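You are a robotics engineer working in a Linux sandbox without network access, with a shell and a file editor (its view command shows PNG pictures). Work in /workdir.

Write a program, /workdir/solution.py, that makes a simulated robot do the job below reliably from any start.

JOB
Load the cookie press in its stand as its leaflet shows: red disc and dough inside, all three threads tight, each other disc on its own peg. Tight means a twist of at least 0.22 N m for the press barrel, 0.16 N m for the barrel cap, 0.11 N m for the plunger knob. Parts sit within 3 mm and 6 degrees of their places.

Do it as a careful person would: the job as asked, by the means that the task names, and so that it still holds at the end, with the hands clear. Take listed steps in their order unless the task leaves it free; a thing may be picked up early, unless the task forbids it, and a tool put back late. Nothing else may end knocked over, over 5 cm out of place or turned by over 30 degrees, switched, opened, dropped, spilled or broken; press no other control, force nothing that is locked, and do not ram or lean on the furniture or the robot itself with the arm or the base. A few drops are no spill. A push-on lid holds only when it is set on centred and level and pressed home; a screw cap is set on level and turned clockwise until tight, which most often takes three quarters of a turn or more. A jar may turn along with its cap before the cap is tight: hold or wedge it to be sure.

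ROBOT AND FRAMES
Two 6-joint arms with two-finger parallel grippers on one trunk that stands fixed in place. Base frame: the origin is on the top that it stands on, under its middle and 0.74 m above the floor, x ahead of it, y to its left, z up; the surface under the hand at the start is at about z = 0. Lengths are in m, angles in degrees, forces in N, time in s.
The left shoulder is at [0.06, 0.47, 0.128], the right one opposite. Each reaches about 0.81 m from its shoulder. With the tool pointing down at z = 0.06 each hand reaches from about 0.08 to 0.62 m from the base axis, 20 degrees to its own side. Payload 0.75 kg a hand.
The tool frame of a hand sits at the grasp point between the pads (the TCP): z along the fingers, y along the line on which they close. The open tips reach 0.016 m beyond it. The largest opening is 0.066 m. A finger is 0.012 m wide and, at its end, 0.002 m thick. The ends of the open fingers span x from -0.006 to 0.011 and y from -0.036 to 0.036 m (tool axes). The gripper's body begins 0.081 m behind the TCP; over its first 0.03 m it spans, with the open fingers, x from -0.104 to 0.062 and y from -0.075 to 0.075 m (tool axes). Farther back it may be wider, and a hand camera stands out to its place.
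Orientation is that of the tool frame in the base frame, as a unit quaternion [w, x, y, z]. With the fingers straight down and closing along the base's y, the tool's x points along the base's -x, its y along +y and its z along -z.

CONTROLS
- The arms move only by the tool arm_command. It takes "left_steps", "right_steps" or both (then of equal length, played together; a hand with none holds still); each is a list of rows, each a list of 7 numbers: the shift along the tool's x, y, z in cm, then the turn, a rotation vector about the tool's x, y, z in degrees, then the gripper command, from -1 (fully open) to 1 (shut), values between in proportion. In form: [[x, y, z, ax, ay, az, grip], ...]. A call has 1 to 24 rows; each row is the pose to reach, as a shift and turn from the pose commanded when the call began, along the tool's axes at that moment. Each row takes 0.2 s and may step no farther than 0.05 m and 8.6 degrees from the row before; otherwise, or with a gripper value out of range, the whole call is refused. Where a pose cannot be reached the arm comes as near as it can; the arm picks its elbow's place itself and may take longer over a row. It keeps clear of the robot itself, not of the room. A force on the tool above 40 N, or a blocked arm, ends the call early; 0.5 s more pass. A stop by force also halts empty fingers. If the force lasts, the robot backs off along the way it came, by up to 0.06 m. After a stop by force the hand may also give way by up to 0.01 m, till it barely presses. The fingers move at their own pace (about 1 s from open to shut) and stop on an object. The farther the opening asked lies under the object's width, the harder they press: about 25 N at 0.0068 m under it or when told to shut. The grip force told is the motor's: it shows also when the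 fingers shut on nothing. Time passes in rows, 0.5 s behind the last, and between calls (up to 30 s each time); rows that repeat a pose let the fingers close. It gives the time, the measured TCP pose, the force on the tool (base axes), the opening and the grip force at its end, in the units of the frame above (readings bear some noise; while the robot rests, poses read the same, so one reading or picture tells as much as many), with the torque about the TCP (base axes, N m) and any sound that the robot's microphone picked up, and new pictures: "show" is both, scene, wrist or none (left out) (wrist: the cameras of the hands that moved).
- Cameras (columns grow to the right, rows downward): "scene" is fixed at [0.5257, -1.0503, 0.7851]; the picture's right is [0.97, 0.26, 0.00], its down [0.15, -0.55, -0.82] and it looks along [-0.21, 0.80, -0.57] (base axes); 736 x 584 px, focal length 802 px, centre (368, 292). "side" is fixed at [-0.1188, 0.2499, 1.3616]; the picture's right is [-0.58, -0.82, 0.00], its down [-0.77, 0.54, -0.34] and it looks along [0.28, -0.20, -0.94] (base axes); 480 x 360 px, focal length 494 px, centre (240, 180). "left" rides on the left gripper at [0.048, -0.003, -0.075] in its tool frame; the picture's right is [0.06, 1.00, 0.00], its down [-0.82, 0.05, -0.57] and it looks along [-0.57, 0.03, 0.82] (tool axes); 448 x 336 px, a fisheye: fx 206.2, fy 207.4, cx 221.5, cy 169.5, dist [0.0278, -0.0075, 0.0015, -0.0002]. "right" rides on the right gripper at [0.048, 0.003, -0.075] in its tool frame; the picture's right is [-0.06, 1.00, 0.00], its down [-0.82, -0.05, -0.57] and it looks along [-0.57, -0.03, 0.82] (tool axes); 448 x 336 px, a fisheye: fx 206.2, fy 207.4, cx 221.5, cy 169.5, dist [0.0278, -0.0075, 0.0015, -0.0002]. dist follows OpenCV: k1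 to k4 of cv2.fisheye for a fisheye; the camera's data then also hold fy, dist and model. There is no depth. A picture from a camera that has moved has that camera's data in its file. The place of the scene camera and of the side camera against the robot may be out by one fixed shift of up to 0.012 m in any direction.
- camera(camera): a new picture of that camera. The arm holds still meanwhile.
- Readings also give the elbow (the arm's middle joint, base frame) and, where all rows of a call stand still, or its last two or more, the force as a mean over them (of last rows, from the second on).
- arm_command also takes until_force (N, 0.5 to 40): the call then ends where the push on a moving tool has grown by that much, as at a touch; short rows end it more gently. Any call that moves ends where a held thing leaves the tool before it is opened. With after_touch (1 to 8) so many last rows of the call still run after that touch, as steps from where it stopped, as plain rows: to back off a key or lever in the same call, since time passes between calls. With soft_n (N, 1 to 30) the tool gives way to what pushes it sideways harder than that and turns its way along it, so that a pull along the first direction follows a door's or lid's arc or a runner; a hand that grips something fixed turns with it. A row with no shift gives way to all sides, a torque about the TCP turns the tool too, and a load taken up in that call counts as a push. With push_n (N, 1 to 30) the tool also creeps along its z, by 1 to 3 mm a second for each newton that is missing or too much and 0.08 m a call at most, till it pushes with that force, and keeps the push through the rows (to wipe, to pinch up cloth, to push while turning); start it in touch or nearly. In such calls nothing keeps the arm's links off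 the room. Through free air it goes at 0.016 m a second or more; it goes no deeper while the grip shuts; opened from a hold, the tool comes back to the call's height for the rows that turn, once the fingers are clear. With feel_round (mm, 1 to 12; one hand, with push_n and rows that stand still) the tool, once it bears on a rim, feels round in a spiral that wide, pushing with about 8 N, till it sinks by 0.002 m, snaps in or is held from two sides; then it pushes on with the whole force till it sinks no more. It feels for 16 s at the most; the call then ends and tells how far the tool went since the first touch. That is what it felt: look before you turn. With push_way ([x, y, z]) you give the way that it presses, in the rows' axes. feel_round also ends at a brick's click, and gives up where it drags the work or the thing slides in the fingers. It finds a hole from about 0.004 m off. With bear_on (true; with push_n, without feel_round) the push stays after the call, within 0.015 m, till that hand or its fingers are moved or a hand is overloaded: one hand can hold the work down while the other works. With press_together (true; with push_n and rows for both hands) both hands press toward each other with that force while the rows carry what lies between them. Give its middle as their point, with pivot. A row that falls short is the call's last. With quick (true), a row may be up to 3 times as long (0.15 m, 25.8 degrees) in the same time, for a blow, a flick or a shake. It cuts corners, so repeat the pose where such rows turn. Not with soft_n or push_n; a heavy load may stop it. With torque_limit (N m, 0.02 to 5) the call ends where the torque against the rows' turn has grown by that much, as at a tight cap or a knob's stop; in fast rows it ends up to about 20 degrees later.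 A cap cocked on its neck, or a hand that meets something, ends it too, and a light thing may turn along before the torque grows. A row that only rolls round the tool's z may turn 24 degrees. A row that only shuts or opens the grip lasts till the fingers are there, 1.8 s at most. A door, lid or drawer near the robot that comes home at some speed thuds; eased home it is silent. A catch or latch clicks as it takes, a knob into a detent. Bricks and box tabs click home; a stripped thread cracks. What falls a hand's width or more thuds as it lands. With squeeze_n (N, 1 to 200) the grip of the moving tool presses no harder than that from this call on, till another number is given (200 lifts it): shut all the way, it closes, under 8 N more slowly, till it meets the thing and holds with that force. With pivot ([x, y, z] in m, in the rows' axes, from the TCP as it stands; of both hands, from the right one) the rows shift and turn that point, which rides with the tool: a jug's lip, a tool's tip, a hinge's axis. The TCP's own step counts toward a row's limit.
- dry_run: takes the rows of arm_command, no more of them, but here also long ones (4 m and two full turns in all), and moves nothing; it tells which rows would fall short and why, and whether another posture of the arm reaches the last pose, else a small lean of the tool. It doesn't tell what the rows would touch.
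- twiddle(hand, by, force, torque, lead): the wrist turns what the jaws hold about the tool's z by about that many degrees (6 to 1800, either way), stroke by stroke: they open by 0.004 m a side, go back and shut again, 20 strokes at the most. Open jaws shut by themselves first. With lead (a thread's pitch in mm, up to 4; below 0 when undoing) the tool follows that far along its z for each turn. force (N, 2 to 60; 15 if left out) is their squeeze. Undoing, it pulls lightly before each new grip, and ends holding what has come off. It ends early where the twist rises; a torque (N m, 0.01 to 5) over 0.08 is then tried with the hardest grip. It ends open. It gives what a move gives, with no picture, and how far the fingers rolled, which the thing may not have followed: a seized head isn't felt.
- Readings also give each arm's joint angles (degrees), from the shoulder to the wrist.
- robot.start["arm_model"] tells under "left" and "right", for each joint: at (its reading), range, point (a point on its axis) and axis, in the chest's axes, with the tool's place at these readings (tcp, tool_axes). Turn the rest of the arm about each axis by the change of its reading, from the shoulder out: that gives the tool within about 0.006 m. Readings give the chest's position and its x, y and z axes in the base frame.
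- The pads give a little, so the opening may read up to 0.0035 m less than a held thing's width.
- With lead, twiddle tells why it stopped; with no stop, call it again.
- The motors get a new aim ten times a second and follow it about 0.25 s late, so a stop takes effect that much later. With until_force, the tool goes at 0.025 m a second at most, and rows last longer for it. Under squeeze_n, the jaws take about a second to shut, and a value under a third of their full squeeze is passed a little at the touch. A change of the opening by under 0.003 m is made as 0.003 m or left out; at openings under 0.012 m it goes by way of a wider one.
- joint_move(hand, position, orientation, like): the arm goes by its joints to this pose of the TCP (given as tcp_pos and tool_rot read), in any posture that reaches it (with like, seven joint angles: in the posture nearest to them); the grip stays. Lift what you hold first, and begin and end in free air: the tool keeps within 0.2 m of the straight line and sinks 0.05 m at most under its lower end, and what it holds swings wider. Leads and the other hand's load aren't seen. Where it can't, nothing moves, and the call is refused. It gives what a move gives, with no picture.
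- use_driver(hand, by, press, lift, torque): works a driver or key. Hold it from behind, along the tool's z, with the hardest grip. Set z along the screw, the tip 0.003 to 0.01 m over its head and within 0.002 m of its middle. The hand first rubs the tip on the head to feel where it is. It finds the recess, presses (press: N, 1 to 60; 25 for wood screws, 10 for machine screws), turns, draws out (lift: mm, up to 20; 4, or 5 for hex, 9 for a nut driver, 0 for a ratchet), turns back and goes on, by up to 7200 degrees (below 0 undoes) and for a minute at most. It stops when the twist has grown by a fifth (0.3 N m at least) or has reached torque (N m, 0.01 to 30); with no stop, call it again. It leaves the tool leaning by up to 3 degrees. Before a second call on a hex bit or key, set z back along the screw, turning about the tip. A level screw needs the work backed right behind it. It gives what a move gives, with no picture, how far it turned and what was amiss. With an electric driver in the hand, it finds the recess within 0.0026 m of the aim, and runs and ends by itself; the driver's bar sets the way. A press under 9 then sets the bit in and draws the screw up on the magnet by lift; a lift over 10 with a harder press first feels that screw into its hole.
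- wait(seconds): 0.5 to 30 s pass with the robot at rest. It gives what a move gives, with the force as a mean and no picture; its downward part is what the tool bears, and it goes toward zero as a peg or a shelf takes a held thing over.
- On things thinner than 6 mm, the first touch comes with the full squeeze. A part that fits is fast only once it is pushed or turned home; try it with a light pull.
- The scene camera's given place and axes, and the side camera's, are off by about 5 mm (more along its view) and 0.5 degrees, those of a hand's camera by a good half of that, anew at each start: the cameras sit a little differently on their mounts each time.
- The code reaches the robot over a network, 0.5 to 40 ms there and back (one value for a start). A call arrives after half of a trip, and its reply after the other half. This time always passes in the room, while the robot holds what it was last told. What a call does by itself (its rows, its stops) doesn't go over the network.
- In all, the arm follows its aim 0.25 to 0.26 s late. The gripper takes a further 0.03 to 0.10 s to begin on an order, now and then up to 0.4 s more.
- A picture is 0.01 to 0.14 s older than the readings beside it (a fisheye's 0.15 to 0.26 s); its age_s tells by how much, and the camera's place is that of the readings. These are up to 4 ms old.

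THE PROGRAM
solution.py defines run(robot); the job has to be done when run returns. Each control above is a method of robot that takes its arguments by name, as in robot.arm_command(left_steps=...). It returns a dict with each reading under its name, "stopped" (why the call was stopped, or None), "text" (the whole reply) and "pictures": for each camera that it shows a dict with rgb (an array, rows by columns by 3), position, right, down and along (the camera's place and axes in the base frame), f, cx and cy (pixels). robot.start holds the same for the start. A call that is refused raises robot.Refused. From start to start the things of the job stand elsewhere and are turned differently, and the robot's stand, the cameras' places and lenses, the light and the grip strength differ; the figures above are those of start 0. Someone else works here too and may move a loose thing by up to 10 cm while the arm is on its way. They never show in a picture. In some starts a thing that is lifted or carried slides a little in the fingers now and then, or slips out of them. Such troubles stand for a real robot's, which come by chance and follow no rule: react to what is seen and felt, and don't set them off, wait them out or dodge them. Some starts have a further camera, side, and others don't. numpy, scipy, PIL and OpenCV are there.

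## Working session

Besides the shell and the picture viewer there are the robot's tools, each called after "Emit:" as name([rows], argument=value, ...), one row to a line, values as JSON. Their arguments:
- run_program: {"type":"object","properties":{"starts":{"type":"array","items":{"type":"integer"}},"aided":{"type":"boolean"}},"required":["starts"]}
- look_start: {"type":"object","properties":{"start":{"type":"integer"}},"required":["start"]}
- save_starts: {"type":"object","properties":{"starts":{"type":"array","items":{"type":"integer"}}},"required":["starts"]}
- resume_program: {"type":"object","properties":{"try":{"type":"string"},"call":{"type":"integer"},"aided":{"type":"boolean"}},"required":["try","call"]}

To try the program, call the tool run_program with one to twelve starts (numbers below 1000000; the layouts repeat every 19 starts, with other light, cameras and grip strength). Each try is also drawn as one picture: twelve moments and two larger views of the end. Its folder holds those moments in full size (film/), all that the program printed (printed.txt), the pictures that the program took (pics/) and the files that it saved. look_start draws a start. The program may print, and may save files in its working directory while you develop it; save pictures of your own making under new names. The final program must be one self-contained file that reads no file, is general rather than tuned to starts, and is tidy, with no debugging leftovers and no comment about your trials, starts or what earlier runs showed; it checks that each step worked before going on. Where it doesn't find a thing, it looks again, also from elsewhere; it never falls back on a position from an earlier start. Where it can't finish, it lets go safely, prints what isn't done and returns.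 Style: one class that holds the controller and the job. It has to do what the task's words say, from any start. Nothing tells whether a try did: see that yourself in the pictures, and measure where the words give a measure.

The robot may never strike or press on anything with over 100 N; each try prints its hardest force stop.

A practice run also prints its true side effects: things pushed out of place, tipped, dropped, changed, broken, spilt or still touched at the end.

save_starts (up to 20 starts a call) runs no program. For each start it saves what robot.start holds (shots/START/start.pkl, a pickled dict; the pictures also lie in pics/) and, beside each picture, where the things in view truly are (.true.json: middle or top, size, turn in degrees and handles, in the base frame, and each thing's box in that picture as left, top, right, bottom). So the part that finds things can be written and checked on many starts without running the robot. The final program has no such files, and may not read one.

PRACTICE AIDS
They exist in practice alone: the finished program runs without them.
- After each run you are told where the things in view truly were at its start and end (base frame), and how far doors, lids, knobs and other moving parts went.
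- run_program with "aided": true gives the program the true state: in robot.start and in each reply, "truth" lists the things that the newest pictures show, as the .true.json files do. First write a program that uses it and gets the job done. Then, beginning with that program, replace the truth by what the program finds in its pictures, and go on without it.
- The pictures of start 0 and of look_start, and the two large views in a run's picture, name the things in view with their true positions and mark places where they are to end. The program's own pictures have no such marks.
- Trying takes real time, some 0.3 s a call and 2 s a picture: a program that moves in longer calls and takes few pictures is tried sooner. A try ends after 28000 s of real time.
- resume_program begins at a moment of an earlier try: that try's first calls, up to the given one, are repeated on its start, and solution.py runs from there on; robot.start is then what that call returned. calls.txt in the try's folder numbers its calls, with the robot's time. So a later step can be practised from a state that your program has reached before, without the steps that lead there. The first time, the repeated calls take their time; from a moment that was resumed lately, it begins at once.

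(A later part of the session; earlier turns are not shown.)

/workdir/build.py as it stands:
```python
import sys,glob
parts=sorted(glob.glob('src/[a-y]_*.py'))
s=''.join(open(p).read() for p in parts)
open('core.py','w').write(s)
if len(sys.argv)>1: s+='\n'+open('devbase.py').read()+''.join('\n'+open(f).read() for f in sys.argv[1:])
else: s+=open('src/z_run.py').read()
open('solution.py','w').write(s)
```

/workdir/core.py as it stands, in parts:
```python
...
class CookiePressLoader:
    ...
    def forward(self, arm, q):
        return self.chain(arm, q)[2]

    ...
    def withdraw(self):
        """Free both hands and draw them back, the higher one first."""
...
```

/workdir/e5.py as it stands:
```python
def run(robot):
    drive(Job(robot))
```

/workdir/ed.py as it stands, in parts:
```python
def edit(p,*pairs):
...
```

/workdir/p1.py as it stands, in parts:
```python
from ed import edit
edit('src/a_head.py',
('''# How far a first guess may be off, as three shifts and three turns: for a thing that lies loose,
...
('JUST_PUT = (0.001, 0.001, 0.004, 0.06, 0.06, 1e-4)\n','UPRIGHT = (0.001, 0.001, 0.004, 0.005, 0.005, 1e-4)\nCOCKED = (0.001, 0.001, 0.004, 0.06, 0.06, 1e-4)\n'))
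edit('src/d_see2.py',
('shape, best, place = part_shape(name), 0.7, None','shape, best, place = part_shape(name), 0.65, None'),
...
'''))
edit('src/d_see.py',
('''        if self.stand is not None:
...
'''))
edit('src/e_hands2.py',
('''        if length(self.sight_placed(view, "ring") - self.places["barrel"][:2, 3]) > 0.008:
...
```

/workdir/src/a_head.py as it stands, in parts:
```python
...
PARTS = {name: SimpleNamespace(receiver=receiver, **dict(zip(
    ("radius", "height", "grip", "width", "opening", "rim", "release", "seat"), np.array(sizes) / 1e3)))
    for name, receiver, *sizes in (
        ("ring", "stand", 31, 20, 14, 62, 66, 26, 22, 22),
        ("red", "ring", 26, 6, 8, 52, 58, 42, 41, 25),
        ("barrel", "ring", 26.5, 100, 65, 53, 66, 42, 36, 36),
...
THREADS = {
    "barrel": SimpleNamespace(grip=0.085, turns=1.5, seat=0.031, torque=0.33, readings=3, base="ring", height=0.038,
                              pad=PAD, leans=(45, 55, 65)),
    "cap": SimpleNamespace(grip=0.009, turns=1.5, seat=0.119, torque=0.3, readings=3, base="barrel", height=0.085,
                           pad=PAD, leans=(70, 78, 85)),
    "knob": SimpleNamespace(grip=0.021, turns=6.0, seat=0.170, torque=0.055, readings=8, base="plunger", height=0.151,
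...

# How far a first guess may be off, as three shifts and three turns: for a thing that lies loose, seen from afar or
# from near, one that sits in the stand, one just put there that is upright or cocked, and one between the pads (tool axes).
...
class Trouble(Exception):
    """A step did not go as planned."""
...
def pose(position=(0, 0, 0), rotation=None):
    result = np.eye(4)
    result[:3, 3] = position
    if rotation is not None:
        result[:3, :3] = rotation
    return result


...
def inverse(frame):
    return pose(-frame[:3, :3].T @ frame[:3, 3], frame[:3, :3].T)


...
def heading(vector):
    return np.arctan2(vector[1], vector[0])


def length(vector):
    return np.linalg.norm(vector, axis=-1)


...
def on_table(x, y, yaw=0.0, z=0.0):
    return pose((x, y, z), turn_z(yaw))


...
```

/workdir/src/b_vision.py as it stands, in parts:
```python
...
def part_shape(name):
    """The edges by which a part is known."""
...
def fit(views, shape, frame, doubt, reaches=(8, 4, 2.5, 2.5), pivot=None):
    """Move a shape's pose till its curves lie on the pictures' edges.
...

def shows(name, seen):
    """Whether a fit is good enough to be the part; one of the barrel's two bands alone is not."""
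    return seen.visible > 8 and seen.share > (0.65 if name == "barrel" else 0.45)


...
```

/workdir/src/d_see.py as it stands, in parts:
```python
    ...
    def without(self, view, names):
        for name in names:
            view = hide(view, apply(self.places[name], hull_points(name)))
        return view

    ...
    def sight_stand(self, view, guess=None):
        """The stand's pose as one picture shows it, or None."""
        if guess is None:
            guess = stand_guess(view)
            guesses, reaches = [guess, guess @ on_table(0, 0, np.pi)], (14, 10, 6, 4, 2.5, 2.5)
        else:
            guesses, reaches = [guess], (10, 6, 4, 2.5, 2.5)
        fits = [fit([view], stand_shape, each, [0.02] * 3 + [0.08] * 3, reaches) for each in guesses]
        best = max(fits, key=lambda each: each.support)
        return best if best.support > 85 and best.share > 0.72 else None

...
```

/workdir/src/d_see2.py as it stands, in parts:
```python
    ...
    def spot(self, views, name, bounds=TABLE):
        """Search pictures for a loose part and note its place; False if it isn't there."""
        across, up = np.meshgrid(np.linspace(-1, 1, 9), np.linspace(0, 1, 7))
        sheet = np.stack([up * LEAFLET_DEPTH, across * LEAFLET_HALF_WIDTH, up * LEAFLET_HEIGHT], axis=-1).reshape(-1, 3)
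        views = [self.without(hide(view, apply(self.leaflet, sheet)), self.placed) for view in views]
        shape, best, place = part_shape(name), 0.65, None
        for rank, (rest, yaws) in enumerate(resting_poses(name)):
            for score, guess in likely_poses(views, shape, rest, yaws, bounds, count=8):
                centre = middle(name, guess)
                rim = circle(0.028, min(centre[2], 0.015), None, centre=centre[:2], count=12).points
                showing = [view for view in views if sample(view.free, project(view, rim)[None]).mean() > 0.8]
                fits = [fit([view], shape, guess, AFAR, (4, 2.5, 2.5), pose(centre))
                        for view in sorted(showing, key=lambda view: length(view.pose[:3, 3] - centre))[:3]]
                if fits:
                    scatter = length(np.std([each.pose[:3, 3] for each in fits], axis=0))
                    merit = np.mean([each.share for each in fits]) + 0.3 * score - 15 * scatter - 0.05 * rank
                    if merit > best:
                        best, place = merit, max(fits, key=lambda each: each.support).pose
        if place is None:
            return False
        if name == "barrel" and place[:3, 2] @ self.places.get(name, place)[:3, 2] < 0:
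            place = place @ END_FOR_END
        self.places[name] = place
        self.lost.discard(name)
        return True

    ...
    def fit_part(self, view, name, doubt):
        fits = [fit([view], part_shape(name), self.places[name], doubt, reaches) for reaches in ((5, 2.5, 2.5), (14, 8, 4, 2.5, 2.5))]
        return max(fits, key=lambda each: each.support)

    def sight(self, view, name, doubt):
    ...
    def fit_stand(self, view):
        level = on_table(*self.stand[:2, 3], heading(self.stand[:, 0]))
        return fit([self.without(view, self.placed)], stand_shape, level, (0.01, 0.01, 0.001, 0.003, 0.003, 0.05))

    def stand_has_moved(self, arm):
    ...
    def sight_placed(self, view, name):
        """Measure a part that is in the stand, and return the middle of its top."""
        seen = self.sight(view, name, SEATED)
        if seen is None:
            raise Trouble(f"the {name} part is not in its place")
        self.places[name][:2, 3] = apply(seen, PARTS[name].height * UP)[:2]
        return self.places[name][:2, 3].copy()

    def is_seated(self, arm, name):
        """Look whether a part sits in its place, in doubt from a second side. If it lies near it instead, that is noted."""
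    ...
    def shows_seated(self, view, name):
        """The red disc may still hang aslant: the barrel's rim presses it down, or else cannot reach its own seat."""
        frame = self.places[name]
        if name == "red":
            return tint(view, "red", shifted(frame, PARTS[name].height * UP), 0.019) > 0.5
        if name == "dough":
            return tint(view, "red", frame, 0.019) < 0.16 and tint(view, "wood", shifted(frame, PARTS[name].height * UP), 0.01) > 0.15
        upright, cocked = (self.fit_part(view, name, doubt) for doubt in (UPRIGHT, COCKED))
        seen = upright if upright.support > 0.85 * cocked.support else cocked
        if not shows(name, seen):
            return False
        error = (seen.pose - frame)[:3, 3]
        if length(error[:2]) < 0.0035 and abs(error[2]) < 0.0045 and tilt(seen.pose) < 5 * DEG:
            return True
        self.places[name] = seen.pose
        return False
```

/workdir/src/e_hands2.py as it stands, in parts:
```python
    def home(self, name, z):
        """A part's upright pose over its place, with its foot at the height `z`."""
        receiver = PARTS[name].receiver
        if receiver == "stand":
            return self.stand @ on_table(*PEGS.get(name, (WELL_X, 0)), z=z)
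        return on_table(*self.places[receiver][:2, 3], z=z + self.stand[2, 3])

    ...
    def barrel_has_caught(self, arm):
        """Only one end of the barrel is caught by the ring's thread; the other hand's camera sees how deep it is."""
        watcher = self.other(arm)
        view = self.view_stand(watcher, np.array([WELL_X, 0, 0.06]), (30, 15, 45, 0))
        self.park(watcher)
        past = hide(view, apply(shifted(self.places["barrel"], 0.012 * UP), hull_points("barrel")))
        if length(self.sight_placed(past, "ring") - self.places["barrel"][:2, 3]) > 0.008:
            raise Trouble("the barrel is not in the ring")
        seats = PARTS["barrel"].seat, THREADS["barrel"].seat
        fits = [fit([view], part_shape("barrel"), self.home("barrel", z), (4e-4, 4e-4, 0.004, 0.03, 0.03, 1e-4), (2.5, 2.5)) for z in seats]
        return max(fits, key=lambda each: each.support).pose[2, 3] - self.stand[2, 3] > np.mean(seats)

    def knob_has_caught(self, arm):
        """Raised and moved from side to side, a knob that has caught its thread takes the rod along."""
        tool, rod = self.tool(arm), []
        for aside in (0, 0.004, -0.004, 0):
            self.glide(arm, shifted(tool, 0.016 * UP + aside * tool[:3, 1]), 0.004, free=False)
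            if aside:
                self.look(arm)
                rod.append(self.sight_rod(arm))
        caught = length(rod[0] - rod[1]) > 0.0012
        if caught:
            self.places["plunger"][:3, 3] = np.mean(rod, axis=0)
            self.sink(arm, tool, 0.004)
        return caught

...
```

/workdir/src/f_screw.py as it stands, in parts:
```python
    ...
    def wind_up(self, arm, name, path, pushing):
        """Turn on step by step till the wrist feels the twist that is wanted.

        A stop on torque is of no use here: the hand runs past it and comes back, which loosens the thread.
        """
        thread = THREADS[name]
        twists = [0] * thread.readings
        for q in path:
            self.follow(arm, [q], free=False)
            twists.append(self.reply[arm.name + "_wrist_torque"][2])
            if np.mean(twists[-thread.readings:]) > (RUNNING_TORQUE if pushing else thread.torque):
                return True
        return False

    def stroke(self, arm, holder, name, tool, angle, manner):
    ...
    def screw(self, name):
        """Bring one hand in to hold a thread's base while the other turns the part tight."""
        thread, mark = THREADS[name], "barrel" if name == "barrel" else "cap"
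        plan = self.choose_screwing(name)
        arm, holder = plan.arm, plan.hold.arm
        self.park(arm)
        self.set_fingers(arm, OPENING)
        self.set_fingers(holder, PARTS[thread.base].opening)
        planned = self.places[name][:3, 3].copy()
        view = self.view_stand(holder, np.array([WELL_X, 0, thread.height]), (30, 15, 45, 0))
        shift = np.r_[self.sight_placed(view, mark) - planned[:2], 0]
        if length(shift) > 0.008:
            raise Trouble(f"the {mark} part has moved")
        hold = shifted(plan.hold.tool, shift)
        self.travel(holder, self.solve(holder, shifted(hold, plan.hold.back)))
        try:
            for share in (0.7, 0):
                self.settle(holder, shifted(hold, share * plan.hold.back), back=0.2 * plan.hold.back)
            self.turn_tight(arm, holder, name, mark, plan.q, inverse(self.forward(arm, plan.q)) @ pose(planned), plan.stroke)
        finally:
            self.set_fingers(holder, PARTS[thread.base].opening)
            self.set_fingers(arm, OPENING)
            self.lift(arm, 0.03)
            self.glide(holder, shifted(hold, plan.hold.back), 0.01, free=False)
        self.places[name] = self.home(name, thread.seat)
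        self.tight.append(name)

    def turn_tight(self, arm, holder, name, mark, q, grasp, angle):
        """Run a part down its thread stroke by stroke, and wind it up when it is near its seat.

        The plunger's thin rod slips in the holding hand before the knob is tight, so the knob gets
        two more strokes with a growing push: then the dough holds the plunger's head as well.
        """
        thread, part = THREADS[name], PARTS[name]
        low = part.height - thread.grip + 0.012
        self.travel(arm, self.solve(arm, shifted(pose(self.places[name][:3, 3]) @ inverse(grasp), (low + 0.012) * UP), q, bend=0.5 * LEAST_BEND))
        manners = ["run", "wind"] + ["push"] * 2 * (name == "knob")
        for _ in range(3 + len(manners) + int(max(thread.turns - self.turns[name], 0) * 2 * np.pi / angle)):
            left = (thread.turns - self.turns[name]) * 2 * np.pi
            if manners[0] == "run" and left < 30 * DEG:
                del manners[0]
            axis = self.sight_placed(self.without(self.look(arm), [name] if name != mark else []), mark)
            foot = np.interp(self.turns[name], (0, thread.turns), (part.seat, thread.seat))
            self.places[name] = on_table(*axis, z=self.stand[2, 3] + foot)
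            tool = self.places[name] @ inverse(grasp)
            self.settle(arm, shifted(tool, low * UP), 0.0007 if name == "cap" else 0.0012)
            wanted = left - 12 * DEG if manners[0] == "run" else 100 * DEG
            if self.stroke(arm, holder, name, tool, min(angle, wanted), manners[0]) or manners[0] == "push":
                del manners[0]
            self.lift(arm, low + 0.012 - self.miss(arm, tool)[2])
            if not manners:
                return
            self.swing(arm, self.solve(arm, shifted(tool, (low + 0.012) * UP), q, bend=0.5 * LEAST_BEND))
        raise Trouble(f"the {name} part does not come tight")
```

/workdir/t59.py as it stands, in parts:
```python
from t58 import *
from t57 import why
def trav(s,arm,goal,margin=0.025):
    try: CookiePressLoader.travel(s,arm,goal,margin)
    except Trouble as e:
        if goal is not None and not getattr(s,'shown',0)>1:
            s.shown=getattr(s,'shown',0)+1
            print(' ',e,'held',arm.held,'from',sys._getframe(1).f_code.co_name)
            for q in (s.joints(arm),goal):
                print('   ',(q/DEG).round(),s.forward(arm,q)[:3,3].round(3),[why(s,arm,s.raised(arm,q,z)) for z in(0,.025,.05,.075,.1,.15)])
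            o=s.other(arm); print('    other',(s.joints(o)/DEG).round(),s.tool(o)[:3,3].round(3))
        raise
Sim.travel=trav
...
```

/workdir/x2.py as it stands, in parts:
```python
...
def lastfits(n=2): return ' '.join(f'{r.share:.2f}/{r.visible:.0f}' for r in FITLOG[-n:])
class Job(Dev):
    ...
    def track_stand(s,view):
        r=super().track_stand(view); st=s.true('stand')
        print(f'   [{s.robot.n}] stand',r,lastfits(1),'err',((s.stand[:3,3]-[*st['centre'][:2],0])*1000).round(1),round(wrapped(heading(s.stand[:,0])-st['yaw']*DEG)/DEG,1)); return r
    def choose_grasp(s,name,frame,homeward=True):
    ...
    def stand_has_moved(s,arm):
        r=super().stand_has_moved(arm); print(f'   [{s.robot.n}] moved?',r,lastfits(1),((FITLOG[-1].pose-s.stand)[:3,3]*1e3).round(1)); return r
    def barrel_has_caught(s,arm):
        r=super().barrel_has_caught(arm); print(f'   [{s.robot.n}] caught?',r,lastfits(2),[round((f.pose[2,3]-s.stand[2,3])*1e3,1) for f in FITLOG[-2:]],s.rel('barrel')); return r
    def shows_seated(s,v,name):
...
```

```bash
cd /workdir && python3 - <<'EOF'
from ed import edit
edit('src/b_vision.py',("def shows(name, seen):",'''def best_supported(fits):
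    return max(fits, key=lambda each: each.support)


def shows(name, seen):'''))
edit('src/d_see.py',("        best = max(fits, key=lambda each: each.support)\n","        best = best_supported(fits)\n"))
edit('src/d_see2.py',("max(fits, key=lambda each: each.support).pose\n        loose","best_supported(fits).pose\n        loose"),
("merit, max(fits, key=lambda each: each.support).pose","merit, best_supported(fits).pose"),
('''        fits = [fit([view], part_shape(name), self.places[name], doubt, reaches) for reaches in ((5, 2.5, 2.5), (14, 8, 4, 2.5, 2.5))]
        return max(fits, key=lambda each: each.support)
''','''        return best_supported(fit([view], part_shape(name), self.places[name], doubt, reaches)
                              for reaches in ((5, 2.5, 2.5), (14, 8, 4, 2.5, 2.5)))
'''),
('''        level = on_table(*self.stand[:2, 3], heading(self.stand[:, 0]))
        return fit([self.without(view, self.placed)], stand_shape, level, (0.01, 0.01, 0.001, 0.003, 0.003, 0.05))
''','''        view, level = self.without(view, self.placed), on_table(*self.stand[:2, 3], heading(self.stand[:, 0]))
        return best_supported(fit([view], stand_shape, level, STANDING, reaches) for reaches in ((3, 2.5, 2.5), (8, 4, 2.5, 2.5)))
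'''),
('''        if length(error[:2]) < 0.0035 and abs''','''        play = 0.0035 if name in ("ring", "barrel") else 0.006
        if length(error[:2]) < play and abs'''))
edit('src/a_head.py',(("# How far a first guess may be off","AFAR = "),'''# How far a first guess may be off, as three shifts and three turns: for the stand, for a part that lies loose, seen from afar
# or from near, one that sits in the stand, one just put there that is upright or cocked, and one between the pads (tool axes).
STANDING = (0.01, 0.01, 0.0004, 0.003, 0.003, 0.05)
'''),
("torque=0.33, readings=3, base=\"ring\"","torque=0.36, readings=2, base=\"ring\""))
edit('src/e_hands2.py',(('''        if length(self.sight_placed(past, "ring")''','''    def knob_has_caught'''),'''        aside = length(self.sight_placed(past, "ring") - self.places["barrel"][:2, 3])
        caught, sunk, rim = PARTS["barrel"].seat, THREADS["barrel"].seat, PARTS["barrel"].rim
        seen = best_supported(fit([view], part_shape("barrel"), self.home("barrel", z), (4e-4, 4e-4, 0.004, 0.03, 0.03, 1e-4), (2.5, 2.5))
                              for z in (caught, sunk, rim))
        foot = seen.pose[2, 3] - self.stand[2, 3]
        if aside > 0.008 or foot > rim - 0.002 or not shows("barrel", seen):
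            raise Trouble("the barrel is not in the ring")
        return foot > (caught + sunk) / 2

'''))
edit('src/f_screw.py',
("            self.turn_tight(arm, holder, name, mark, plan.q, inverse(self.forward(arm, plan.q)) @ pose(planned), plan.stroke)\n",
 "            grasp = inverse(self.forward(arm, plan.q)) @ pose(planned)\n            twisted = self.turn_tight(arm, holder, name, mark, plan.q, grasp, plan.stroke)\n"),
('''        self.places[name] = self.home(name, thread.seat)
        self.tight.append(name)
''','''        self.places[name] = self.home(name, thread.seat)
        self.tight.append(name)
        self.withdraw()
        stands_high = not self.is_seated(arm, name) and self.places[name][2, 3] - self.stand[2, 3] > thread.seat + 0.0045
        if stands_high or not twisted:
            self.tight.remove(name)
            self.placed.remove(name)
            self.turns[name] = 0.0
            raise Trouble(f"the {name} part turns without its thread")
'''),
('''and wind it up when it is near its seat.

''','''and wind it up when it is near its seat; False if no twist is felt.

'''),
("            if not manners:\n                return\n","            if not manners:\n                return True\n"),
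('''        raise Trouble(f"the {name} part does not come tight")\n''',"        return False\n"))
edit('x2.py',("lastfits(2),[round((f.pose[2,3]-s.stand[2,3])*1e3,1) for f in FITLOG[-2:]]","lastfits(3),[float(round((f.pose[2,3]-s.stand[2,3])*1e3,1)) for f in FITLOG[-3:]]"),
("((FITLOG[-1].pose-s.stand)","((best_supported(FITLOG[-2:]).pose-s.stand)"),
("stand',r,lastfits(1)","stand',r,lastfits(2)"))
EOF
python3 build.py && export OMP_NUM_THREADS=1 && (timeout 570 python3 t59.py "range(0,19,2)" "range(2)" > o1.txt 2>&1 & timeout 570 python3 t59.py "range(1,19,2)" "range(2)" > o2.txt 2>&1; wait; cat o1.txt o2.txt | grep -v 's$' | cut -c1-220; cat o1.txt o2.txt | grep -c 's$'); grep -h "REFUSED" runs/068_start17/log.txt | wc -l; grep -n -B2 -A3 "REFUSED" runs/068_start17/log.txt | cut -c1-200 | sed -n 8,50p
```

```text
12 1 well [ 0.38 -0.16] 4s 
     put knob: the left hand cannot bring the knob part to its place @put>insert>aim_at_home x1
37
24
56-   [288] stand True 0.89/72 err [ 3.  -2.3 -0.3] 0.0
57-   [288] sight barrel 1.00/76 1.00/76 err [ 2.1 -1.  -0.8] tilt 0.6
58:REFUSED joint_move it found no way there; nothing moved {'position': [0.305, 0.057, 0.182], 'like': [61.353, 31.383, 0.0, 56.601, 11.607, 70.58, -36.267]}
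59:REFUSED joint_move it found no way there; nothing moved {'position': [0.305, 0.057, 0.182], 'like': [61.353, 31.383, 0.0, 56.601, 11.607, 70.58, -36.267]}
60:REFUSED joint_move it found no way there; nothing moved {'position': [0.305, 0.057, 0.182], 'like': [61.353, 31.383, 0.0, 56.601, 11.607, 70.58, -36.267]}
61-   [302] sight barrel 1.00/23 1.00/23 err [ 5.4 -2.9 -0.4] tilt 0.2
62-   [311] stroke 89 False wind run Fz -2.0 Mz 0.06 gf 32.9 32.8  TRUTH barrel [0. 1.] z35 t0 y30 | ring [0. 1.] z22 t0 y36
63:REFUSED joint_move it found no way there; nothing moved {'position': [0.31, 0.049, 0.193], 'like': [60.457, 29.667, 0.0, 57.553, 11.764, 70.706, -36.77]}
64:REFUSED joint_move it found no way there; nothing moved {'position': [0.308, 0.052, 0.188], 'like': [66.221, 34.005, 0.0, 49.581, -4.756, 78.118, 14.74]}
65:REFUSED joint_move it found no way there; nothing moved {'position': [0.308, 0.054, 0.191], 'like': [69.104, 36.179, 0.0, 45.596, -13.017, 81.827, 40.495]}
66:REFUSED joint_move it found no way there; nothing moved {'position': [0.31, 0.049, 0.193], 'like': [60.457, 29.667, 0.0, 57.553, 11.764, 70.706, -36.77]}
67:REFUSED joint_move it found no way there; nothing moved {'position': [0.31, 0.049, 0.193], 'like': [60.457, 29.667, 0.0, 57.553, 11.764, 70.706, -36.77]}
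68-   [319] sight barrel 1.00/25 1.00/26 err [ 4.9 -3.3  0.7] tilt 0.1
69-   [327] stroke 89 False wind run Fz 3.1 Mz 0.06 gf 32.9 32.6  TRUTH barrel [0. 1.] z34 t0 y-59 | ring [0. 1.] z22 t0 y37
70:REFUSED joint_move it found no way there; nothing moved {'position': [0.31, 0.051, 0.192], 'like': [60.512, 30.051, 0.0, 57.048, 11.738, 70.805, -36.687]}
71:REFUSED joint_move it found no way there; nothing moved {'position': [0.31, 0.051, 0.192], 'like': [60.512, 30.051, 0.0, 57.048, 11.738, 70.805, -36.687]}
72:REFUSED joint_move it found no way there; nothing moved {'position': [0.31, 0.051, 0.192], 'like': [60.512, 30.051, 0.0, 57.048, 11.738, 70.805, -36.687]}
73-   [334] sight barrel 1.00/24 1.00/24 err [ 5.  -3.5  0.9] tilt 0.1
74-   [345] stroke 89 False wind run Fz -2.0 Mz 0.08 gf 32.4 33.2  TRUTH barrel [-1.  0.] z33 t0 y-149 | ring [-1.  0.] z22 t0 y37
75:REFUSED joint_move it found no way there; nothing moved {'position': [0.31, 0.051, 0.191], 'like': [60.5, 30.056, 0.0, 57.197, 11.753, 70.657, -36.735]}
76:REFUSED joint_move it found no way there; nothing moved {'position': [0.31, 0.051, 0.191], 'like': [60.5, 30.056, 0.0, 57.197, 11.753, 70.657, -36.735]}
77:REFUSED joint_move it found no way there; nothing moved {'position': [0.31, 0.051, 0.191], 'like': [60.5, 30.056, 0.0, 57.197, 11.753, 70.657, -36.735]}
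78-   [352] sight barrel 1.00/25 1.00/25 err [ 4.8 -4.   1. ] tilt 0.1
79-   [360] stroke 90 False wind run Fz 0.9 Mz 0.08 gf 32.8 33.3  TRUTH barrel [-1.  0.] z33 t0 y121 | ring [-1.  0.] z22 t0 y37
80:REFUSED joint_move it found no way there; nothing moved {'position': [0.309, 0.05, 0.19], 'like': [60.587, 29.755, 0.0, 57.874, 11.751, 70.276, -36.733]}
81:REFUSED joint_move it found no way there; nothing moved {'position': [0.309, 0.05, 0.19], 'like': [60.587, 29.755, 0.0, 57.874, 11.751, 70.276, -36.733]}
82:REFUSED joint_move it found no way there; nothing moved {'position': [0.309, 0.05, 0.19], 'like': [60.587, 29.755, 0.0, 57.874, 11.751, 70.276, -36.733]}
83-   [367] sight barrel 1.00/24 1.00/24 err [ 4.6 -4.1  0.2] tilt 0.1
84-   [376] stroke 89 False wind run Fz 0.4 Mz 0.05 gf 32.9 33.1  TRUTH barrel [-1.  0.] z32 t0 y32 | ring [-1.  0.] z22 t0 y37
85:REFUSED joint_move it found no way there; nothing moved {'position': [0.309, 0.05, 0.189], 'like': [60.599, 29.74, 0.0, 58.06, 11.76, 70.108, -36.76]}
86:REFUSED joint_move it found no way there; nothing moved {'position': [0.309, 0.05, 0.189], 'like': [60.599, 29.74, 0.0, 58.06, 11.76, 70.108, -36.76]}
87:REFUSED joint_move it found no way there; nothing moved {'position': [0.309, 0.05, 0.189], 'like': [60.599, 29.74, 0.0, 58.06, 11.76, 70.108, -36.76]}
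88-   [383] sight barrel 1.00/24 1.00/24 err [ 4.8 -4.   0.4] tilt 0.1
89-   [396] stroke 81 False wind run Fz -3.0 Mz 0.07 gf 32.7 32.5  TRUTH barrel [-1.  0.] z31 t0 y-49 | ring [-1.  0.] z22 t0 y37
90:REFUSED joint_move it found no way there; nothing moved {'position': [0.309, 0.05, 0.189], 'like': [60.584, 29.772, 0.0, 58.163, 11.775, 69.979, -36.808]}
91:REFUSED joint_move it found no way there; nothing moved {'position': [0.309, 0.05, 0.189], 'like': [60.584, 29.772, 0.0, 58.163, 11.775, 69.979, -36.808]}
92:REFUSED joint_move it found no way there; nothing moved {'position': [0.309, 0.05, 0.189], 'like': [60.584, 29.772, 0.0, 58.163, 11.775, 69.979, -36.808]}
93-   [403] sight barrel 1.00/24 1.00/24 err [ 4.8 -3.7  0.6] tilt 0.1
94-   wind barrel True M [4, 3, 27, 60, 75] H [3, 3, 17, 48, 59] F [1, 8]
95-   [418] stroke 16 True wind wind Fz 2.8 Mz 0.75 gf 33.4 32.5  TRUTH barrel [ 0. -1.] z31 t0 y-68 | ring [ 0. -1.] z22 t0 y31
```

```bash
cd /workdir && python3 build.py x2.py e5.py && python3 -c "import solution"
```

```text
(no output)
```

Emit:
run_program(starts=[18,24,27,35], aided=true)

```text
start 18: the program ran to its end; ended at 1626 s after 1219 calls; force stops 0; side effects: none; picture: runs/069_start18/film.png
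truly, at the start (base frame, m): press stand middle [0.259, 0.034, 0.028], turned -93.0 degrees; nose ring middle [0.12, 0.03, 0.01], turned 37.0 degrees; blue disc middle [0.152, -0.216, 0.016], turned -87.0 degrees; red disc middle [0.226, -0.212, 0.016], turned -87.0 degrees; green disc middle [0.3, -0.209, 0.016], turned -87.0 degrees; yellow disc middle [0.374, -0.205, 0.016], turned -87.0 degrees; chilled dough log middle [0.207, 0.379, 0.034], turned -84.0 degrees; press plunger middle [0.373, 0.065, 0.045], turned 7.0 degrees; press barrel middle [0.045, 0.183, 0.026], turned 121.0 degrees; barrel cap middle [0.397, -0.047, 0.009], turned -37.0 degrees; plunger knob middle [0.083, -0.057, 0.016], turned 102.0 degrees; ribbed drainer middle [0.263, -0.21, 0.007], turned -87.0 degrees; press leaflet middle [0.584, 0.07, 0.133], turned -90.0 degrees; white saucer middle [0.207, 0.379, 0.007], turned -84.0 degrees; cake pillar middle [0.307, -0.48, 0.05], turned -90.0 degrees; sugar bee middle [0.255, -0.48, 0.038], turned 0.0 degrees
truly, at the end (base frame, m): press stand middle [0.265, 0.028, 0.028], turned -94.0 degrees; nose ring middle [0.27, 0.095, 0.032], turned 6.0 degrees; blue disc middle [0.297, 0.012, 0.041], turned -157.0 degrees; red disc middle [0.271, 0.096, 0.028], turned -61.0 degrees; green disc middle [0.233, 0.019, 0.041], turned 89.0 degrees; yellow disc middle [0.26, -0.047, 0.041], turned -61.0 degrees; chilled dough log middle [0.27, 0.093, 0.061], turned -140.0 degrees; press plunger middle [0.271, 0.094, 0.136], turned 142.0 degrees; press barrel middle [0.27, 0.095, 0.081], turned 42.0 degrees; barrel cap middle [0.27, 0.095, 0.128], turned 137.0 degrees; plunger knob middle [0.271, 0.094, 0.185], turned -4.0 degrees; cake pillar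 middle [0.307, -0.48, 0.05], turned -90.0 degrees; sugar bee middle [0.255, -0.48, 0.038], turned 0.0 degrees; sugar bee middle [0.203, -0.48, 0.038], turned 0.0 degrees; cake pillar middle [0.307, -0.535, 0.05], turned -90.0 degrees; sugar bee middle [0.255, -0.535, 0.038], turned 0.0 degrees
REFUSED joint_move it found no way there; nothing moved {'position': [0.276, 0.065, 0.233], 'like': [62.925, -9.195, 0.0, 132.197, 5.956, -22.439, -2.
Trying again: the barrel's thread did not catch, so its other end goes down.
REFUSED joint_move it found no way there; nothing moved {'position': [0.268, 0.212, 0.228], 'like': [51.725, -16.008, 0.0, 108.678, -1.098, 70.668, -1
REFUSED joint_move it found no way there; nothing moved {'position': [0.29, 0.107, 0.212], 'like': [57.222, -12.503, 0.0, 119.969, 2.133, 23.804, -86.
REFUSED joint_move it found no way there; nothing moved {'position': [0.277, 0.063, 0.233], 'like': [62.912, -8.834, 0.0, 131.575, 5.936, -21.908, -2.
Trying again: the plunger part slipped from the fingers.
The cookie press is loaded.
  TRUTH ring [0.8 0.3] z22 t0 y6 | red [-0.3  1.2] z25 t0 y-61 | barrel [0.8 0.3] z31 t0 y42 | dough [2.8 0.5] z31 t0 y-140 | plunger [1.7 1.4] z91 t0 y142 | cap [0.8 0.3] z119 t0 y137 | knob [1.7 1.4] z169 t0 y-4 | blue [1.7 1. ] z38 t0 y-157 | green [-0.8  0.7] z38 t0 y89 | yellow [-0.8  0.2] z38 t0 y-61
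real 2506 calls 1215 t 1626.1

start 24: the program ran to its end; ended at 466 s after 374 calls; force stops 0; side effects: press barrel is still touched; picture: runs/069_start24/film.png
truly, at the start (base frame, m): press stand middle [0.297, -0.053, 0.028], turned -95.0 degrees; nose ring middle [0.449, 0.263, 0.01], turned -160.0 degrees; blue disc middle [0.212, -0.289, 0.016], turned -89.0 degrees; red disc middle [0.286, -0.287, 0.016], turned -89.0 degrees; green disc middle [0.36, -0.286, 0.016], turned -89.0 degrees; yellow disc middle [0.434, -0.284, 0.016], turned -89.0 degrees; chilled dough log middle [0.232, 0.307, 0.034], turned -70.0 degrees; press plunger middle [0.367, 0.381, 0.045], turned -3.0 degrees; press barrel middle [0.127, 0.042, 0.026], turned -98.0 degrees; barrel cap middle [0.438, -0.09, 0.009], turned -146.0 degrees; plunger knob middle [0.428, 0.092, 0.016], turned 14.0 degrees; ribbed drainer middle [0.323, -0.287, 0.007], turned -89.0 degrees; press leaflet middle [0.612, 0.063, 0.133], turned -89.0 degrees; white saucer middle [0.232, 0.307, 0.007], turned -70.0 degrees; cake pillar middle [0.357, -0.53, 0.05], turned -90.0 degrees; sugar bee middle [0.305, -0.53, 0.038], turned 0.0 degrees
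truly, at the end (base frame, m): press stand middle [0.297, -0.053, 0.028], turned -95.0 degrees; nose ring middle [0.303, 0.015, 0.032], turned 169.0 degrees; blue disc middle [0.212, -0.289, 0.016], turned -89.0 degrees; red disc middle [0.304, 0.017, 0.036], turned -55.0 degrees; green disc middle [0.36, -0.286, 0.016], turned -89.0 degrees; yellow disc middle [0.434, -0.284, 0.016], turned -89.0 degrees; chilled dough log middle [0.232, 0.307, 0.034], turned -70.0 degrees; press plunger middle [0.367, 0.381, 0.045], turned -3.0 degrees; press barrel middle [0.295, 0.008, 0.094], turned 85.0 degrees; barrel cap middle [0.438, -0.09, 0.009], turned -146.0 degrees; plunger knob middle [0.428, 0.092, 0.016], turned 14.0 degrees; sugar bee middle [0.253, -0.53, 0.038], turned 0.0 degrees; sugar bee middle [0.305, -0.53, 0.038], turned 0.0 degrees; cake pillar middle [0.357, -0.53, 0.05], turned -90.0 degrees; sugar bee middle [0.253, -0.585, 0.038], turned 0.0 degrees; sugar bee middle [0.305, -0.585, 0.038], turned 0.0 degrees
REFUSED joint_move it found no way there; nothing moved {'position': [0.301, 0.021, 0.22], 'like': [62.465, 0.332, 0.0, 121.672, 5.39, -17.955, -2.051
REFUSED joint_move it found no way there; nothing moved {'position': [0.392, 0.061, 0.218], 'like': [51.057, 46.085, 0.0, 19.451, -0.321, 115.434, -6.
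REFUSED joint_move it found no way there; nothing moved {'position': [0.301, 0.024, 0.22], 'like': [62.373, 1.221, 0.0, 124.138, 4.345, -25.801, -0.75
REFUSED joint_move it found no way there; nothing moved {'position': [0.392, 0.061, 0.218], 'like': [51.021, 46.085, 0.0, 19.451, -0.321, 115.434, -6.
REFUSED joint_move it found no way there; nothing moved {'position': [0.301, 0.024, 0.22], 'like': [62.422, 2.49, 0.0, 125.599, 3.989, -32.283, -0.199
REFUSED joint_move it found no way there; nothing moved {'position': [0.392, 0.061, 0.218], 'like': [51.029, 46.085, 0.0, 19.451, -0.321, 115.434, -6.
REFUSED joint_move it found no way there; nothing moved {'position': [0.302, 0.024, 0.22], 'like': [62.459, 3.792, 0.0, 126.63, 3.778, -37.841, 0.046]
REFUSED joint_move it found no way there; nothing moved {'position': [0.377, 0.079, 0.257], 'like': [51.042, 41.733, 0.0, 19.463, -0.321, 119.817, -6.
REFUSED joint_move it found no way there; nothing moved {'position': [0.301, 0.024, 0.26], 'like': [62.412, 0.859, 0.0, 125.012, 3.433, -38.277, 0.75]
REFUSED joint_move it found no way there; nothing moved {'position': [0.201, -0.013, 0.257], 'like': [73.87, 41.733, 0.0, 19.463, -0.321, 119.817, 1.0
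REFUSED joint_move it found no way there; nothing moved {'position': [0.315, 0.026, 0.223], 'like': [45.596, 16.496, 0.0, 120.124, -43.186, -69.442, 2
REFUSED joint_move it found no way there; nothing moved {'position': [0.315, 0.026, 0.223], 'like': [45.596, 16.496, 0.0, 120.124, -43.186, -69.442, 2
== checkpoint fail call 362 t=466.2
real 603 calls 362 t 466.2

start 27: the program ran to its end; ended at 740 s after 567 calls; force stops 0; side effects: none; picture: runs/069_start27/film.png
truly, at the start (base frame, m): press stand middle [0.392, -0.106, 0.028], turned 175.0 degrees; nose ring middle [0.457, 0.223, 0.01], turned -145.0 degrees; blue disc middle [0.205, -0.253, 0.016], turned -87.0 degrees; red disc middle [0.279, -0.249, 0.016], turned -87.0 degrees; green disc middle [0.353, -0.245, 0.016], turned -87.0 degrees; yellow disc middle [0.427, -0.241, 0.016], turned -87.0 degrees; chilled dough log middle [0.282, 0.306, 0.034], turned -88.0 degrees; press plunger middle [0.341, 0.054, 0.045], turned -178.0 degrees; press barrel middle [0.207, 0.002, 0.026], turned 57.0 degrees; barrel cap middle [0.355, 0.133, 0.009], turned -100.0 degrees; plunger knob middle [0.132, 0.119, 0.016], turned -107.0 degrees; ribbed drainer middle [0.316, -0.247, 0.007], turned -87.0 degrees; white saucer middle [0.282, 0.306, 0.007], turned -88.0 degrees; press leaflet middle [0.634, 0.02, 0.133], turned -90.0 degrees; sugar bee middle [0.305, -0.53, 0.038], turned 0.0 degrees; cake pillar middle [0.357, -0.53, 0.05], turned -90.0 degrees
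truly, at the end (base frame, m): press stand middle [0.393, -0.106, 0.028], turned 174.0 degrees; nose ring middle [0.19, -0.143, 0.031], turned -169.0 degrees; blue disc middle [0.205, -0.253, 0.016], turned -87.0 degrees; red disc middle [0.19, -0.147, 0.029], turned 1.0 degrees; green disc middle [0.353, -0.245, 0.016], turned -87.0 degrees; yellow disc middle [0.427, -0.241, 0.016], turned -87.0 degrees; chilled dough log middle [0.282, 0.306, 0.034], turned -88.0 degrees; press plunger middle [0.295, 0.105, 0.045], turned -176.0 degrees; press barrel middle [0.191, -0.09, 0.028], turned 154.0 degrees; barrel cap middle [0.355, 0.133, 0.009], turned -100.0 degrees; plunger knob middle [0.132, 0.119, 0.016], turned -107.0 degrees; sugar bee middle [0.305, -0.53, 0.038], turned 0.0 degrees; sugar bee middle [0.253, -0.53, 0.038], turned 0.0 degrees; cake pillar middle [0.357, -0.53, 0.05], turned -90.0 degrees; sugar bee middle [0.305, -0.585, 0.038], turned 0.0 degrees; sugar bee middle [0.253, -0.585, 0.038], turned 0.0 degrees
REFUSED joint_move it found no way there; nothing moved {'position': [0.442, -0.116, 0.232], 'like': [41.208, 2.039, 0.0, 119.812, -11.301, -21.999, 5
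REFUSED joint_move it found no way there; nothing moved {'position': [0.378, -0.034, 0.218], 'like': [54.734, 45.886, 0.0, 19.938, -2.47, 111.457, 8.6
REFUSED joint_move it found no way there; nothing moved {'position': [0.443, -0.113, 0.232], 'like': [41.349, 2.58, 0.0, 119.71, -10.773, -23.217, 4.9
REFUSED joint_move it found no way there; nothing moved {'position': [0.378, -0.034, 0.218], 'like': [54.723, 45.886, 0.0, 19.938, -2.47, 111.457, 8.6
REFUSED joint_move it found no way there; nothing moved {'position': [0.442, -0.113, 0.232], 'like': [41.293, 2.862, 0.0, 120.457, -10.405, -25.657, 4
REFUSED joint_move it found no way there; nothing moved {'position': [0.379, -0.034, 0.218], 'like': [54.694, 45.886, 0.0, 19.938, -2.47, 111.457, 8.6
Trying again: the ring part is not in its place.
Trying again: the ring part is not in its place.
Trying again: the ring part is not in its place.
Trying again: the ring part is not in its place.
Trying again: the ring part is not in its place.
Trying again: the ring part is not in its place.
  TRUTH ring [266.  58.] z-6 t93 y-169 | red [265.6  62. ] z-7 t93 y1
real 908 calls 561 t 739.5

start 35: the program ran to its end; ended at 1585 s after 1224 calls; force stops 0; side effects: none; picture: runs/069_start35/film.png
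truly, at the start (base frame, m): press stand middle [0.21, -0.078, 0.028], turned 27.0 degrees; nose ring middle [0.162, 0.102, 0.01], turned 164.0 degrees; blue disc middle [0.124, -0.266, 0.016], turned -94.0 degrees; red disc middle [0.198, -0.271, 0.016], turned -94.0 degrees; green disc middle [0.272, -0.277, 0.016], turned -94.0 degrees; yellow disc middle [0.345, -0.282, 0.016], turned -94.0 degrees; chilled dough log middle [0.243, 0.25, 0.034], turned -110.0 degrees; press plunger middle [0.378, 0.404, 0.045], turned -1.0 degrees; press barrel middle [0.095, 0.29, 0.026], turned -85.0 degrees; barrel cap middle [0.391, 0.117, 0.009], turned 7.0 degrees; plunger knob middle [0.383, -0.092, 0.016], turned 169.0 degrees; ribbed drainer middle [0.235, -0.274, 0.007], turned -94.0 degrees; white saucer middle [0.243, 0.25, 0.007], turned -110.0 degrees; press leaflet middle [0.572, -0.017, 0.133], turned -91.0 degrees; cake pillar middle [0.307, -0.53, 0.05], turned -90.0 degrees; sugar bee middle [0.255, -0.53, 0.038], turned 0.0 degrees
truly, at the end (base frame, m): press stand middle [0.211, -0.078, 0.028], turned 27.0 degrees; nose ring middle [0.15, -0.109, 0.032], turned 143.0 degrees; blue disc middle [0.207, -0.043, 0.041], turned -15.0 degrees; red disc middle [0.149, -0.108, 0.028], turned -58.0 degrees; green disc middle [0.237, -0.101, 0.041], turned -142.0 degrees; yellow disc middle [0.278, -0.045, 0.041], turned -67.0 degrees; chilled dough log middle [0.149, -0.111, 0.061], turned -132.0 degrees; press plunger middle [0.149, -0.108, 0.136], turned 100.0 degrees; press barrel middle [0.15, -0.109, 0.081], turned -89.0 degrees; barrel cap middle [0.15, -0.109, 0.128], turned -164.0 degrees; plunger knob middle [0.149, -0.108, 0.185], turned -35.0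 degrees; cake pillar middle [0.307, -0.53, 0.05], turned -90.0 degrees; sugar bee middle [0.255, -0.53, 0.038], turned 0.0 degrees; sugar bee middle [0.203, -0.53, 0.038], turned 0.0 degrees; cake pillar middle [0.307, -0.585, 0.05], turned -90.0 degrees; sugar bee middle [0.255, -0.585, 0.038], turned 0.0 degrees
REFUSED joint_move it found no way there; nothing moved {'position': [0.148, -0.097, 0.231], 'like': [83.248, 10.421, 0.0, 106.376, 24.621, -14.74, -1
The cookie press is loaded.
  TRUTH ring [-0.4  0.1] z22 t0 y143 | red [-0.9  1.4] z25 t0 y-58 | barrel [-0.4  0.1] z31 t0 y-89 | dough [-2.2 -1.3] z31 t0 y-132 | plunger [-0.9  1.4] z91 t0 y100 | cap [-0.4  0.1] z119 t0 y-164 | knob [-0.9  1.4] z169 t0 y-35 | blue [0.3 1. ] z38 t0 y-15 | green [ 0.7 -0.3] z38 t0 y-142 | yellow [-1.3 -1. ] z38 t0 y-67
real 2616 calls 1223 t 1584.5
```

```bash
cd /workdir; grep -v "^REFUSED" runs/069_start24/log.txt | cut -c1-220 | sed -n 8,120p
```

```text
   [141] stand True 0.97/76 0.97/76 err [ 4.  -2.6  0.5] 0.6
   [147] held ring 0.83/158 0.35/155 change [ 0.4 -0.3  0.7] 0.6 err [ 3.2 -1.  -1.6] foot 36.4 tilt 0.6 1 F [-0.1, -0.8, 1.0]
   [147] moved? False 0.93/122 [-1.   1.3 -0.6]
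   [152] held ring 0.77/158 0.35/146 change [ 0.   0.1 -1.3] 1.4 err [ 2.6 -0.7 -0.1] foot 22.9 tilt 1.1 0 F [-2.1, 4.0, -0.8]
   [157] stand True 0.82/190 0.82/190 err [ 3.2 -1.8  0.2] 0.3
   [157] seated? ring True 0.84/154[-0.7  1.5  0.7]t0.1 0.84/154[-0.7  1.4  0.6]t0.3
  TRUTH ring [0.7 0.1] z22 t0 y166
== checkpoint ring call 158 t=182.4
 plan red 0.05 right lean 0
   [167] sight red 1.00/61 1.00/61 err [ 1.3 -2.4 -1.1] tilt 0.0
   [170] sight red 1.00/65 1.00/65 err [ 1.1 -2.4 -1. ] tilt 0.0
   [176] held red 1.00/65 1.00/51 change [ 0.6 -0.6 -0.7] 1.5 err [ 0.4 -1.7 -0.9] foot 58.1 tilt 1.3 0 F [0.4, 0.5, -2.1]
   [181] stand True 0.97/36 0.97/36 err [ 2.8 -2.4  0.1] 0.4
   [181] sight ring 0.95/163 0.95/163 err [ 4.3 -3.6  1.3] tilt 0.3
   [187] held red 0.95/163 1.00/50 change [ 0.4 -0.2 -0.2] 0.3 err [ 3.3 -1.9 -0.3] foot 51.7 tilt 0.3 2 F [1.0, 0.6, 1.3]
   [187] moved? False 0.91/67 [ 0.2  0.1 -0.1]
   [187] sight ring 0.88/49 0.88/49 err [ 2.5 -3.1 -0.2] tilt 0.2
   [194] held red 0.88/49 1.00/50 change [-0.   0.1 -0.5] 1.6 err [ 3.4 -2.7 -0.5] foot 42.5 tilt 0.9 3 F [-0.5, -1.8, 6.8]
   [202] stand True 0.98/87 0.98/87 err [ 3.1 -2.1  0.1] 0.3
   [202] seated? ring True 0.54/153[-1.4 -3.   1. ]t0.2 0.53/154[-1.  -2.1  1. ]t1.7
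   [205] stand True 0.96/87 0.96/87 err [ 3.2 -2.1 -0.1] 0.3
   [205] seated? red False red [-1.3  1. ] z18 t27 y-58
   [208] stand True 0.88/151 0.88/151 err [ 3.2 -2.3  0.4] 0.5
   [208] seated? red True red [-1.3  1. ] z18 t27 y-58
  TRUTH ring [ 0.8 -0.9] z22 t0 y167 | red [-1.3  1. ] z18 t27 y-58
== checkpoint red call 209 t=241.1
 plan barrel 0.37 left lean 75
   [220] sight barrel 1.00/84 1.00/84 err [ 4.5 -0.1 -1.5] tilt 90.0
   [223] sight barrel 1.00/82 1.00/82 err [ 4.6  0.4 -1.5] tilt 90.0
   [233] held barrel 1.00/82 1.00/75 change [ 0.  0. -0.] 0.6 err [ 3.6  0.3 -1.2] foot 100.5 tilt 90.9 90 F [1.4, 0.0, -1.5]
   [238] stand True 0.90/42 0.90/42 err [ 3.7 -3.2 -0. ] 0.3
   [238] sight ring 0.75/163 0.75/163 err [ 4.8 -1.7  1. ] tilt 0.2
   [245] held barrel 0.75/163 1.00/75 change [-1.5  0.5 -0.3] 0.1 err [ 3.4 -1.8 -0.3] foot 55.7 tilt 0.2 0 F [-0.7, -0.8, 0.5]
   [245] moved? False 0.71/60 [-0.9 -1.3  0.3]
   [251] held barrel 0.71/60 1.00/72 change [-0.5  0.1  0.2] 5.0 err [ 3.9 -1.1 -0.7] foot 43.4 tilt 3.0 3 F [1.6, -3.8, 13.8]
   [254] held barrel 1.00/72 1.00/72 change [-0.1 -0.1 -0.2] 0.6 err [ 2.6 -2.  -0.6] foot 68.5 tilt 2.6 2 F [-0.5, 0.6, -1.8]
   [260] stand True 0.90/42 0.90/42 err [ 3.7 -2.8 -0. ] 0.3
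   [260] sight ring 0.75/164 0.75/164 err [ 5.  -1.8  0.8] tilt 0.2
   [267] held barrel 0.75/164 1.00/72 change [0.3 0.1 0.1] 0.0 err [ 3.2 -1.9 -0.6] foot 54.4 tilt 0.2 1 F [-0.1, -0.9, 1.1]
   [267] moved? False 0.67/55 [-0.9 -2.8  0.2]
   [274] held barrel 0.67/55 1.00/72 change [-0.2 -0.1 -0.1] 4.2 err [ 3.7 -1.2 -0.8] foot 44.2 tilt 2.4 2 F [1.1, -4.0, 14.6]
   [277] held barrel 1.00/72 1.00/72 change [0.  0.1 0.3] 0.4 err [ 3.  -2.  -1.2] foot 67.8 tilt 2.0 2 F [0.1, 0.0, -3.0]
   [283] stand True 0.91/41 0.91/41 err [ 3.7 -2.8 -0. ] 0.3
   [283] sight ring 0.78/164 0.77/164 err [ 5.  -1.8  1. ] tilt 0.3
   [290] held barrel 0.77/164 1.00/72 change [-0.2 -0.2 -0.1] 0.0 err [ 3.2 -1.5 -1. ] foot 54.0 tilt 0.2 1 F [0.7, -1.7, 1.8]
   [290] moved? False 0.60/46 [-1.1 -4.5  0.2]
   [296] held barrel 0.60/46 0.97/72 change [-0.1 -0.1  0.1] 3.7 err [ 3.7 -0.7 -0.7] foot 44.3 tilt 1.5 1 F [0.3, -2.9, 13.3]
   [299] held barrel 0.97/72 1.00/72 change [-0.3  0.3  0.1] 0.5 err [ 3.1 -1.2 -1.4] foot 68.6 tilt 1.1 1 F [-0.6, -0.2, -2.9]
   [305] stand True 0.89/41 0.89/41 err [ 3.6 -2.9 -0. ] 0.3
   [305] sight ring 0.75/164 0.75/164 err [ 5.  -1.7  0.9] tilt 0.3
   [312] held barrel 0.75/164 1.00/72 change [ 0.4 -0.1  0.1] 0.0 err [ 3.  -1.1 -1.7] foot 53.3 tilt 0.2 1 F [0.0, 0.2, 1.1]
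   [312] moved? False 0.56/40 [-2.  -6.5  0.2]
   [319] held barrel 0.56/40 1.00/68 change [ 0.1  0.  -0.7] 5.3 err [ 3.4 -0.5 -1.2] foot 43.8 tilt 3.2 2 F [0.4, -2.2, 11.7]
   [322] held barrel 1.00/68 0.97/68 change [-0.2 -0.3  0.3] 0.3 err [ 2.6 -0.4 -1.6] foot 67.4 tilt 3.0 2 F [0.9, -2.4, -3.1]
   [328] stand True 0.87/42 0.87/42 err [ 3.6 -3.  -0. ] 0.3
   [328] sight ring 0.78/163 0.77/163 err [ 5.  -1.9  0.9] tilt 0.3
   [335] held barrel 0.77/163 0.97/68 change [ 0.1 -0.1  0.1] 0.1 err [ 2.5 -0.5 -1.6] foot 54.4 tilt 0.2 2 F [-1.3, 2.0, 0.2]
   [335] moved? False 0.00/0 [0. 0. 0.]
   [340] held barrel 0.19/76 0.16/47 change [ 0.1  0.1 -0.8] 8.8 err [ 2.6  0.8 -2. ] foot 41.4 tilt 6.8 4 F [0.8, 0.1, 11.6]
   [343] held barrel 0.16/47 0.97/60 change [ 0.8  0.1 -0.7] 0.5 err [ 2.2  1.1 -2.8] foot 67.6 tilt 7.3 4 F [1.8, -1.8, -3.3]
   [349] stand True 0.96/54 0.96/54 err [ 3.  -1.  -0.3] 0.5
   [349] sight ring 0.71/163 0.71/163 err [ 0.8 -1.2  1.3] tilt 1.0
   [357] held barrel 0.71/163 0.97/60 change [-0.2 -0.4 -0. ] 0.1 err [ 3.7  0.6 -3.6] foot 54.4 tilt 0.1 4 F [-0.9, 0.7, 1.4]
   [357] moved? False 0.00/0 [0.  0.  0.3]
Traceback (most recent call last):
  File "solution.py", line 1885, in drive
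    try: c.work(); c.report()
         ~~~~~~^^
  File "solution.py", line 1753, in work
    self.load_press()
    ~~~~~~~~~~~~~~~^^
  File "solution.py", line 1882, in load_press
    if c.steps_left(): c.attempt(c.advance)
                       ~~~~~~~~~^^^^^^^^^^^
  File "solution.py", line 1728, in attempt
    return step()
  File "solution.py", line 1741, in advance
    (self.put if verb == "put" else self.screw)(name)
    ~~~~~~~~~~~~~~~~~~~~~~~~~~~~~~~~~~~~~~~~~~~^^^^^^
  File "solution.py", line 1862, in put
    super().put(n); c.report(); c.checkpoint(n)
    ~~~~~~~~~~~^^^
  File "solution.py", line 1697, in put
    self.insert(arm)
    ~~~~~~~~~~~^^^^^
  File "solution.py", line 1490, in insert
    foot = self.enter(arm, yaw, offset, part.rim, floor, name in ("ring", "red", "barrel", "plunger", "cap"))
  File "solution.py", line 1443, in enter
    self.sight_held(arm)
    ~~~~~~~~~~~~~~~^^^^^
  File "solution.py", line 1843, in sight_held
    g=arm.grasp; r=super().sight_held(arm); n=arm.held; s.views[-1]['tag']='held'; s.views[-1]['seen']=s.places[n]; t=s.true(n)
                   ~~~~~~~~~~~~~~~~~~^^^^^
  File "solution.py", line 1118, in sight_held
    fits += [fit([view], shape, pads @ pose(slide, turn_y(angle * DEG)) @ grasp, GRIPPED, (8, 4, 2.5), pads)
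             ~~~^^^^^^^^^^^^^^^^^^^^^^^^^^^^^^^^^^^^^^^^^^^^^^^^^^^^^^^^^^^^^^^^^^^^^^^^^^^^^^^^^^^^^^^^^^^^
  File "solution.py", line 1825, in fit
    r=_fit(views,shape,frame,doubt,*a,**k); FITLOG.append(r); return r
  File "solution.py", line 425, in fit
    visible, strength = (np.concatenate([each[k] for each in edges]) for k in (4, 5))
    ^^^^^^^^^^^^^^^^^
  File "solution.py", line 425, in <genexpr>
    visible, strength = (np.concatenate([each[k] for each in edges]) for k in (4, 5))
                                         ~~~~^^^
IndexError: tuple index out of range
== checkpoint fail call 362 t=466.2
```

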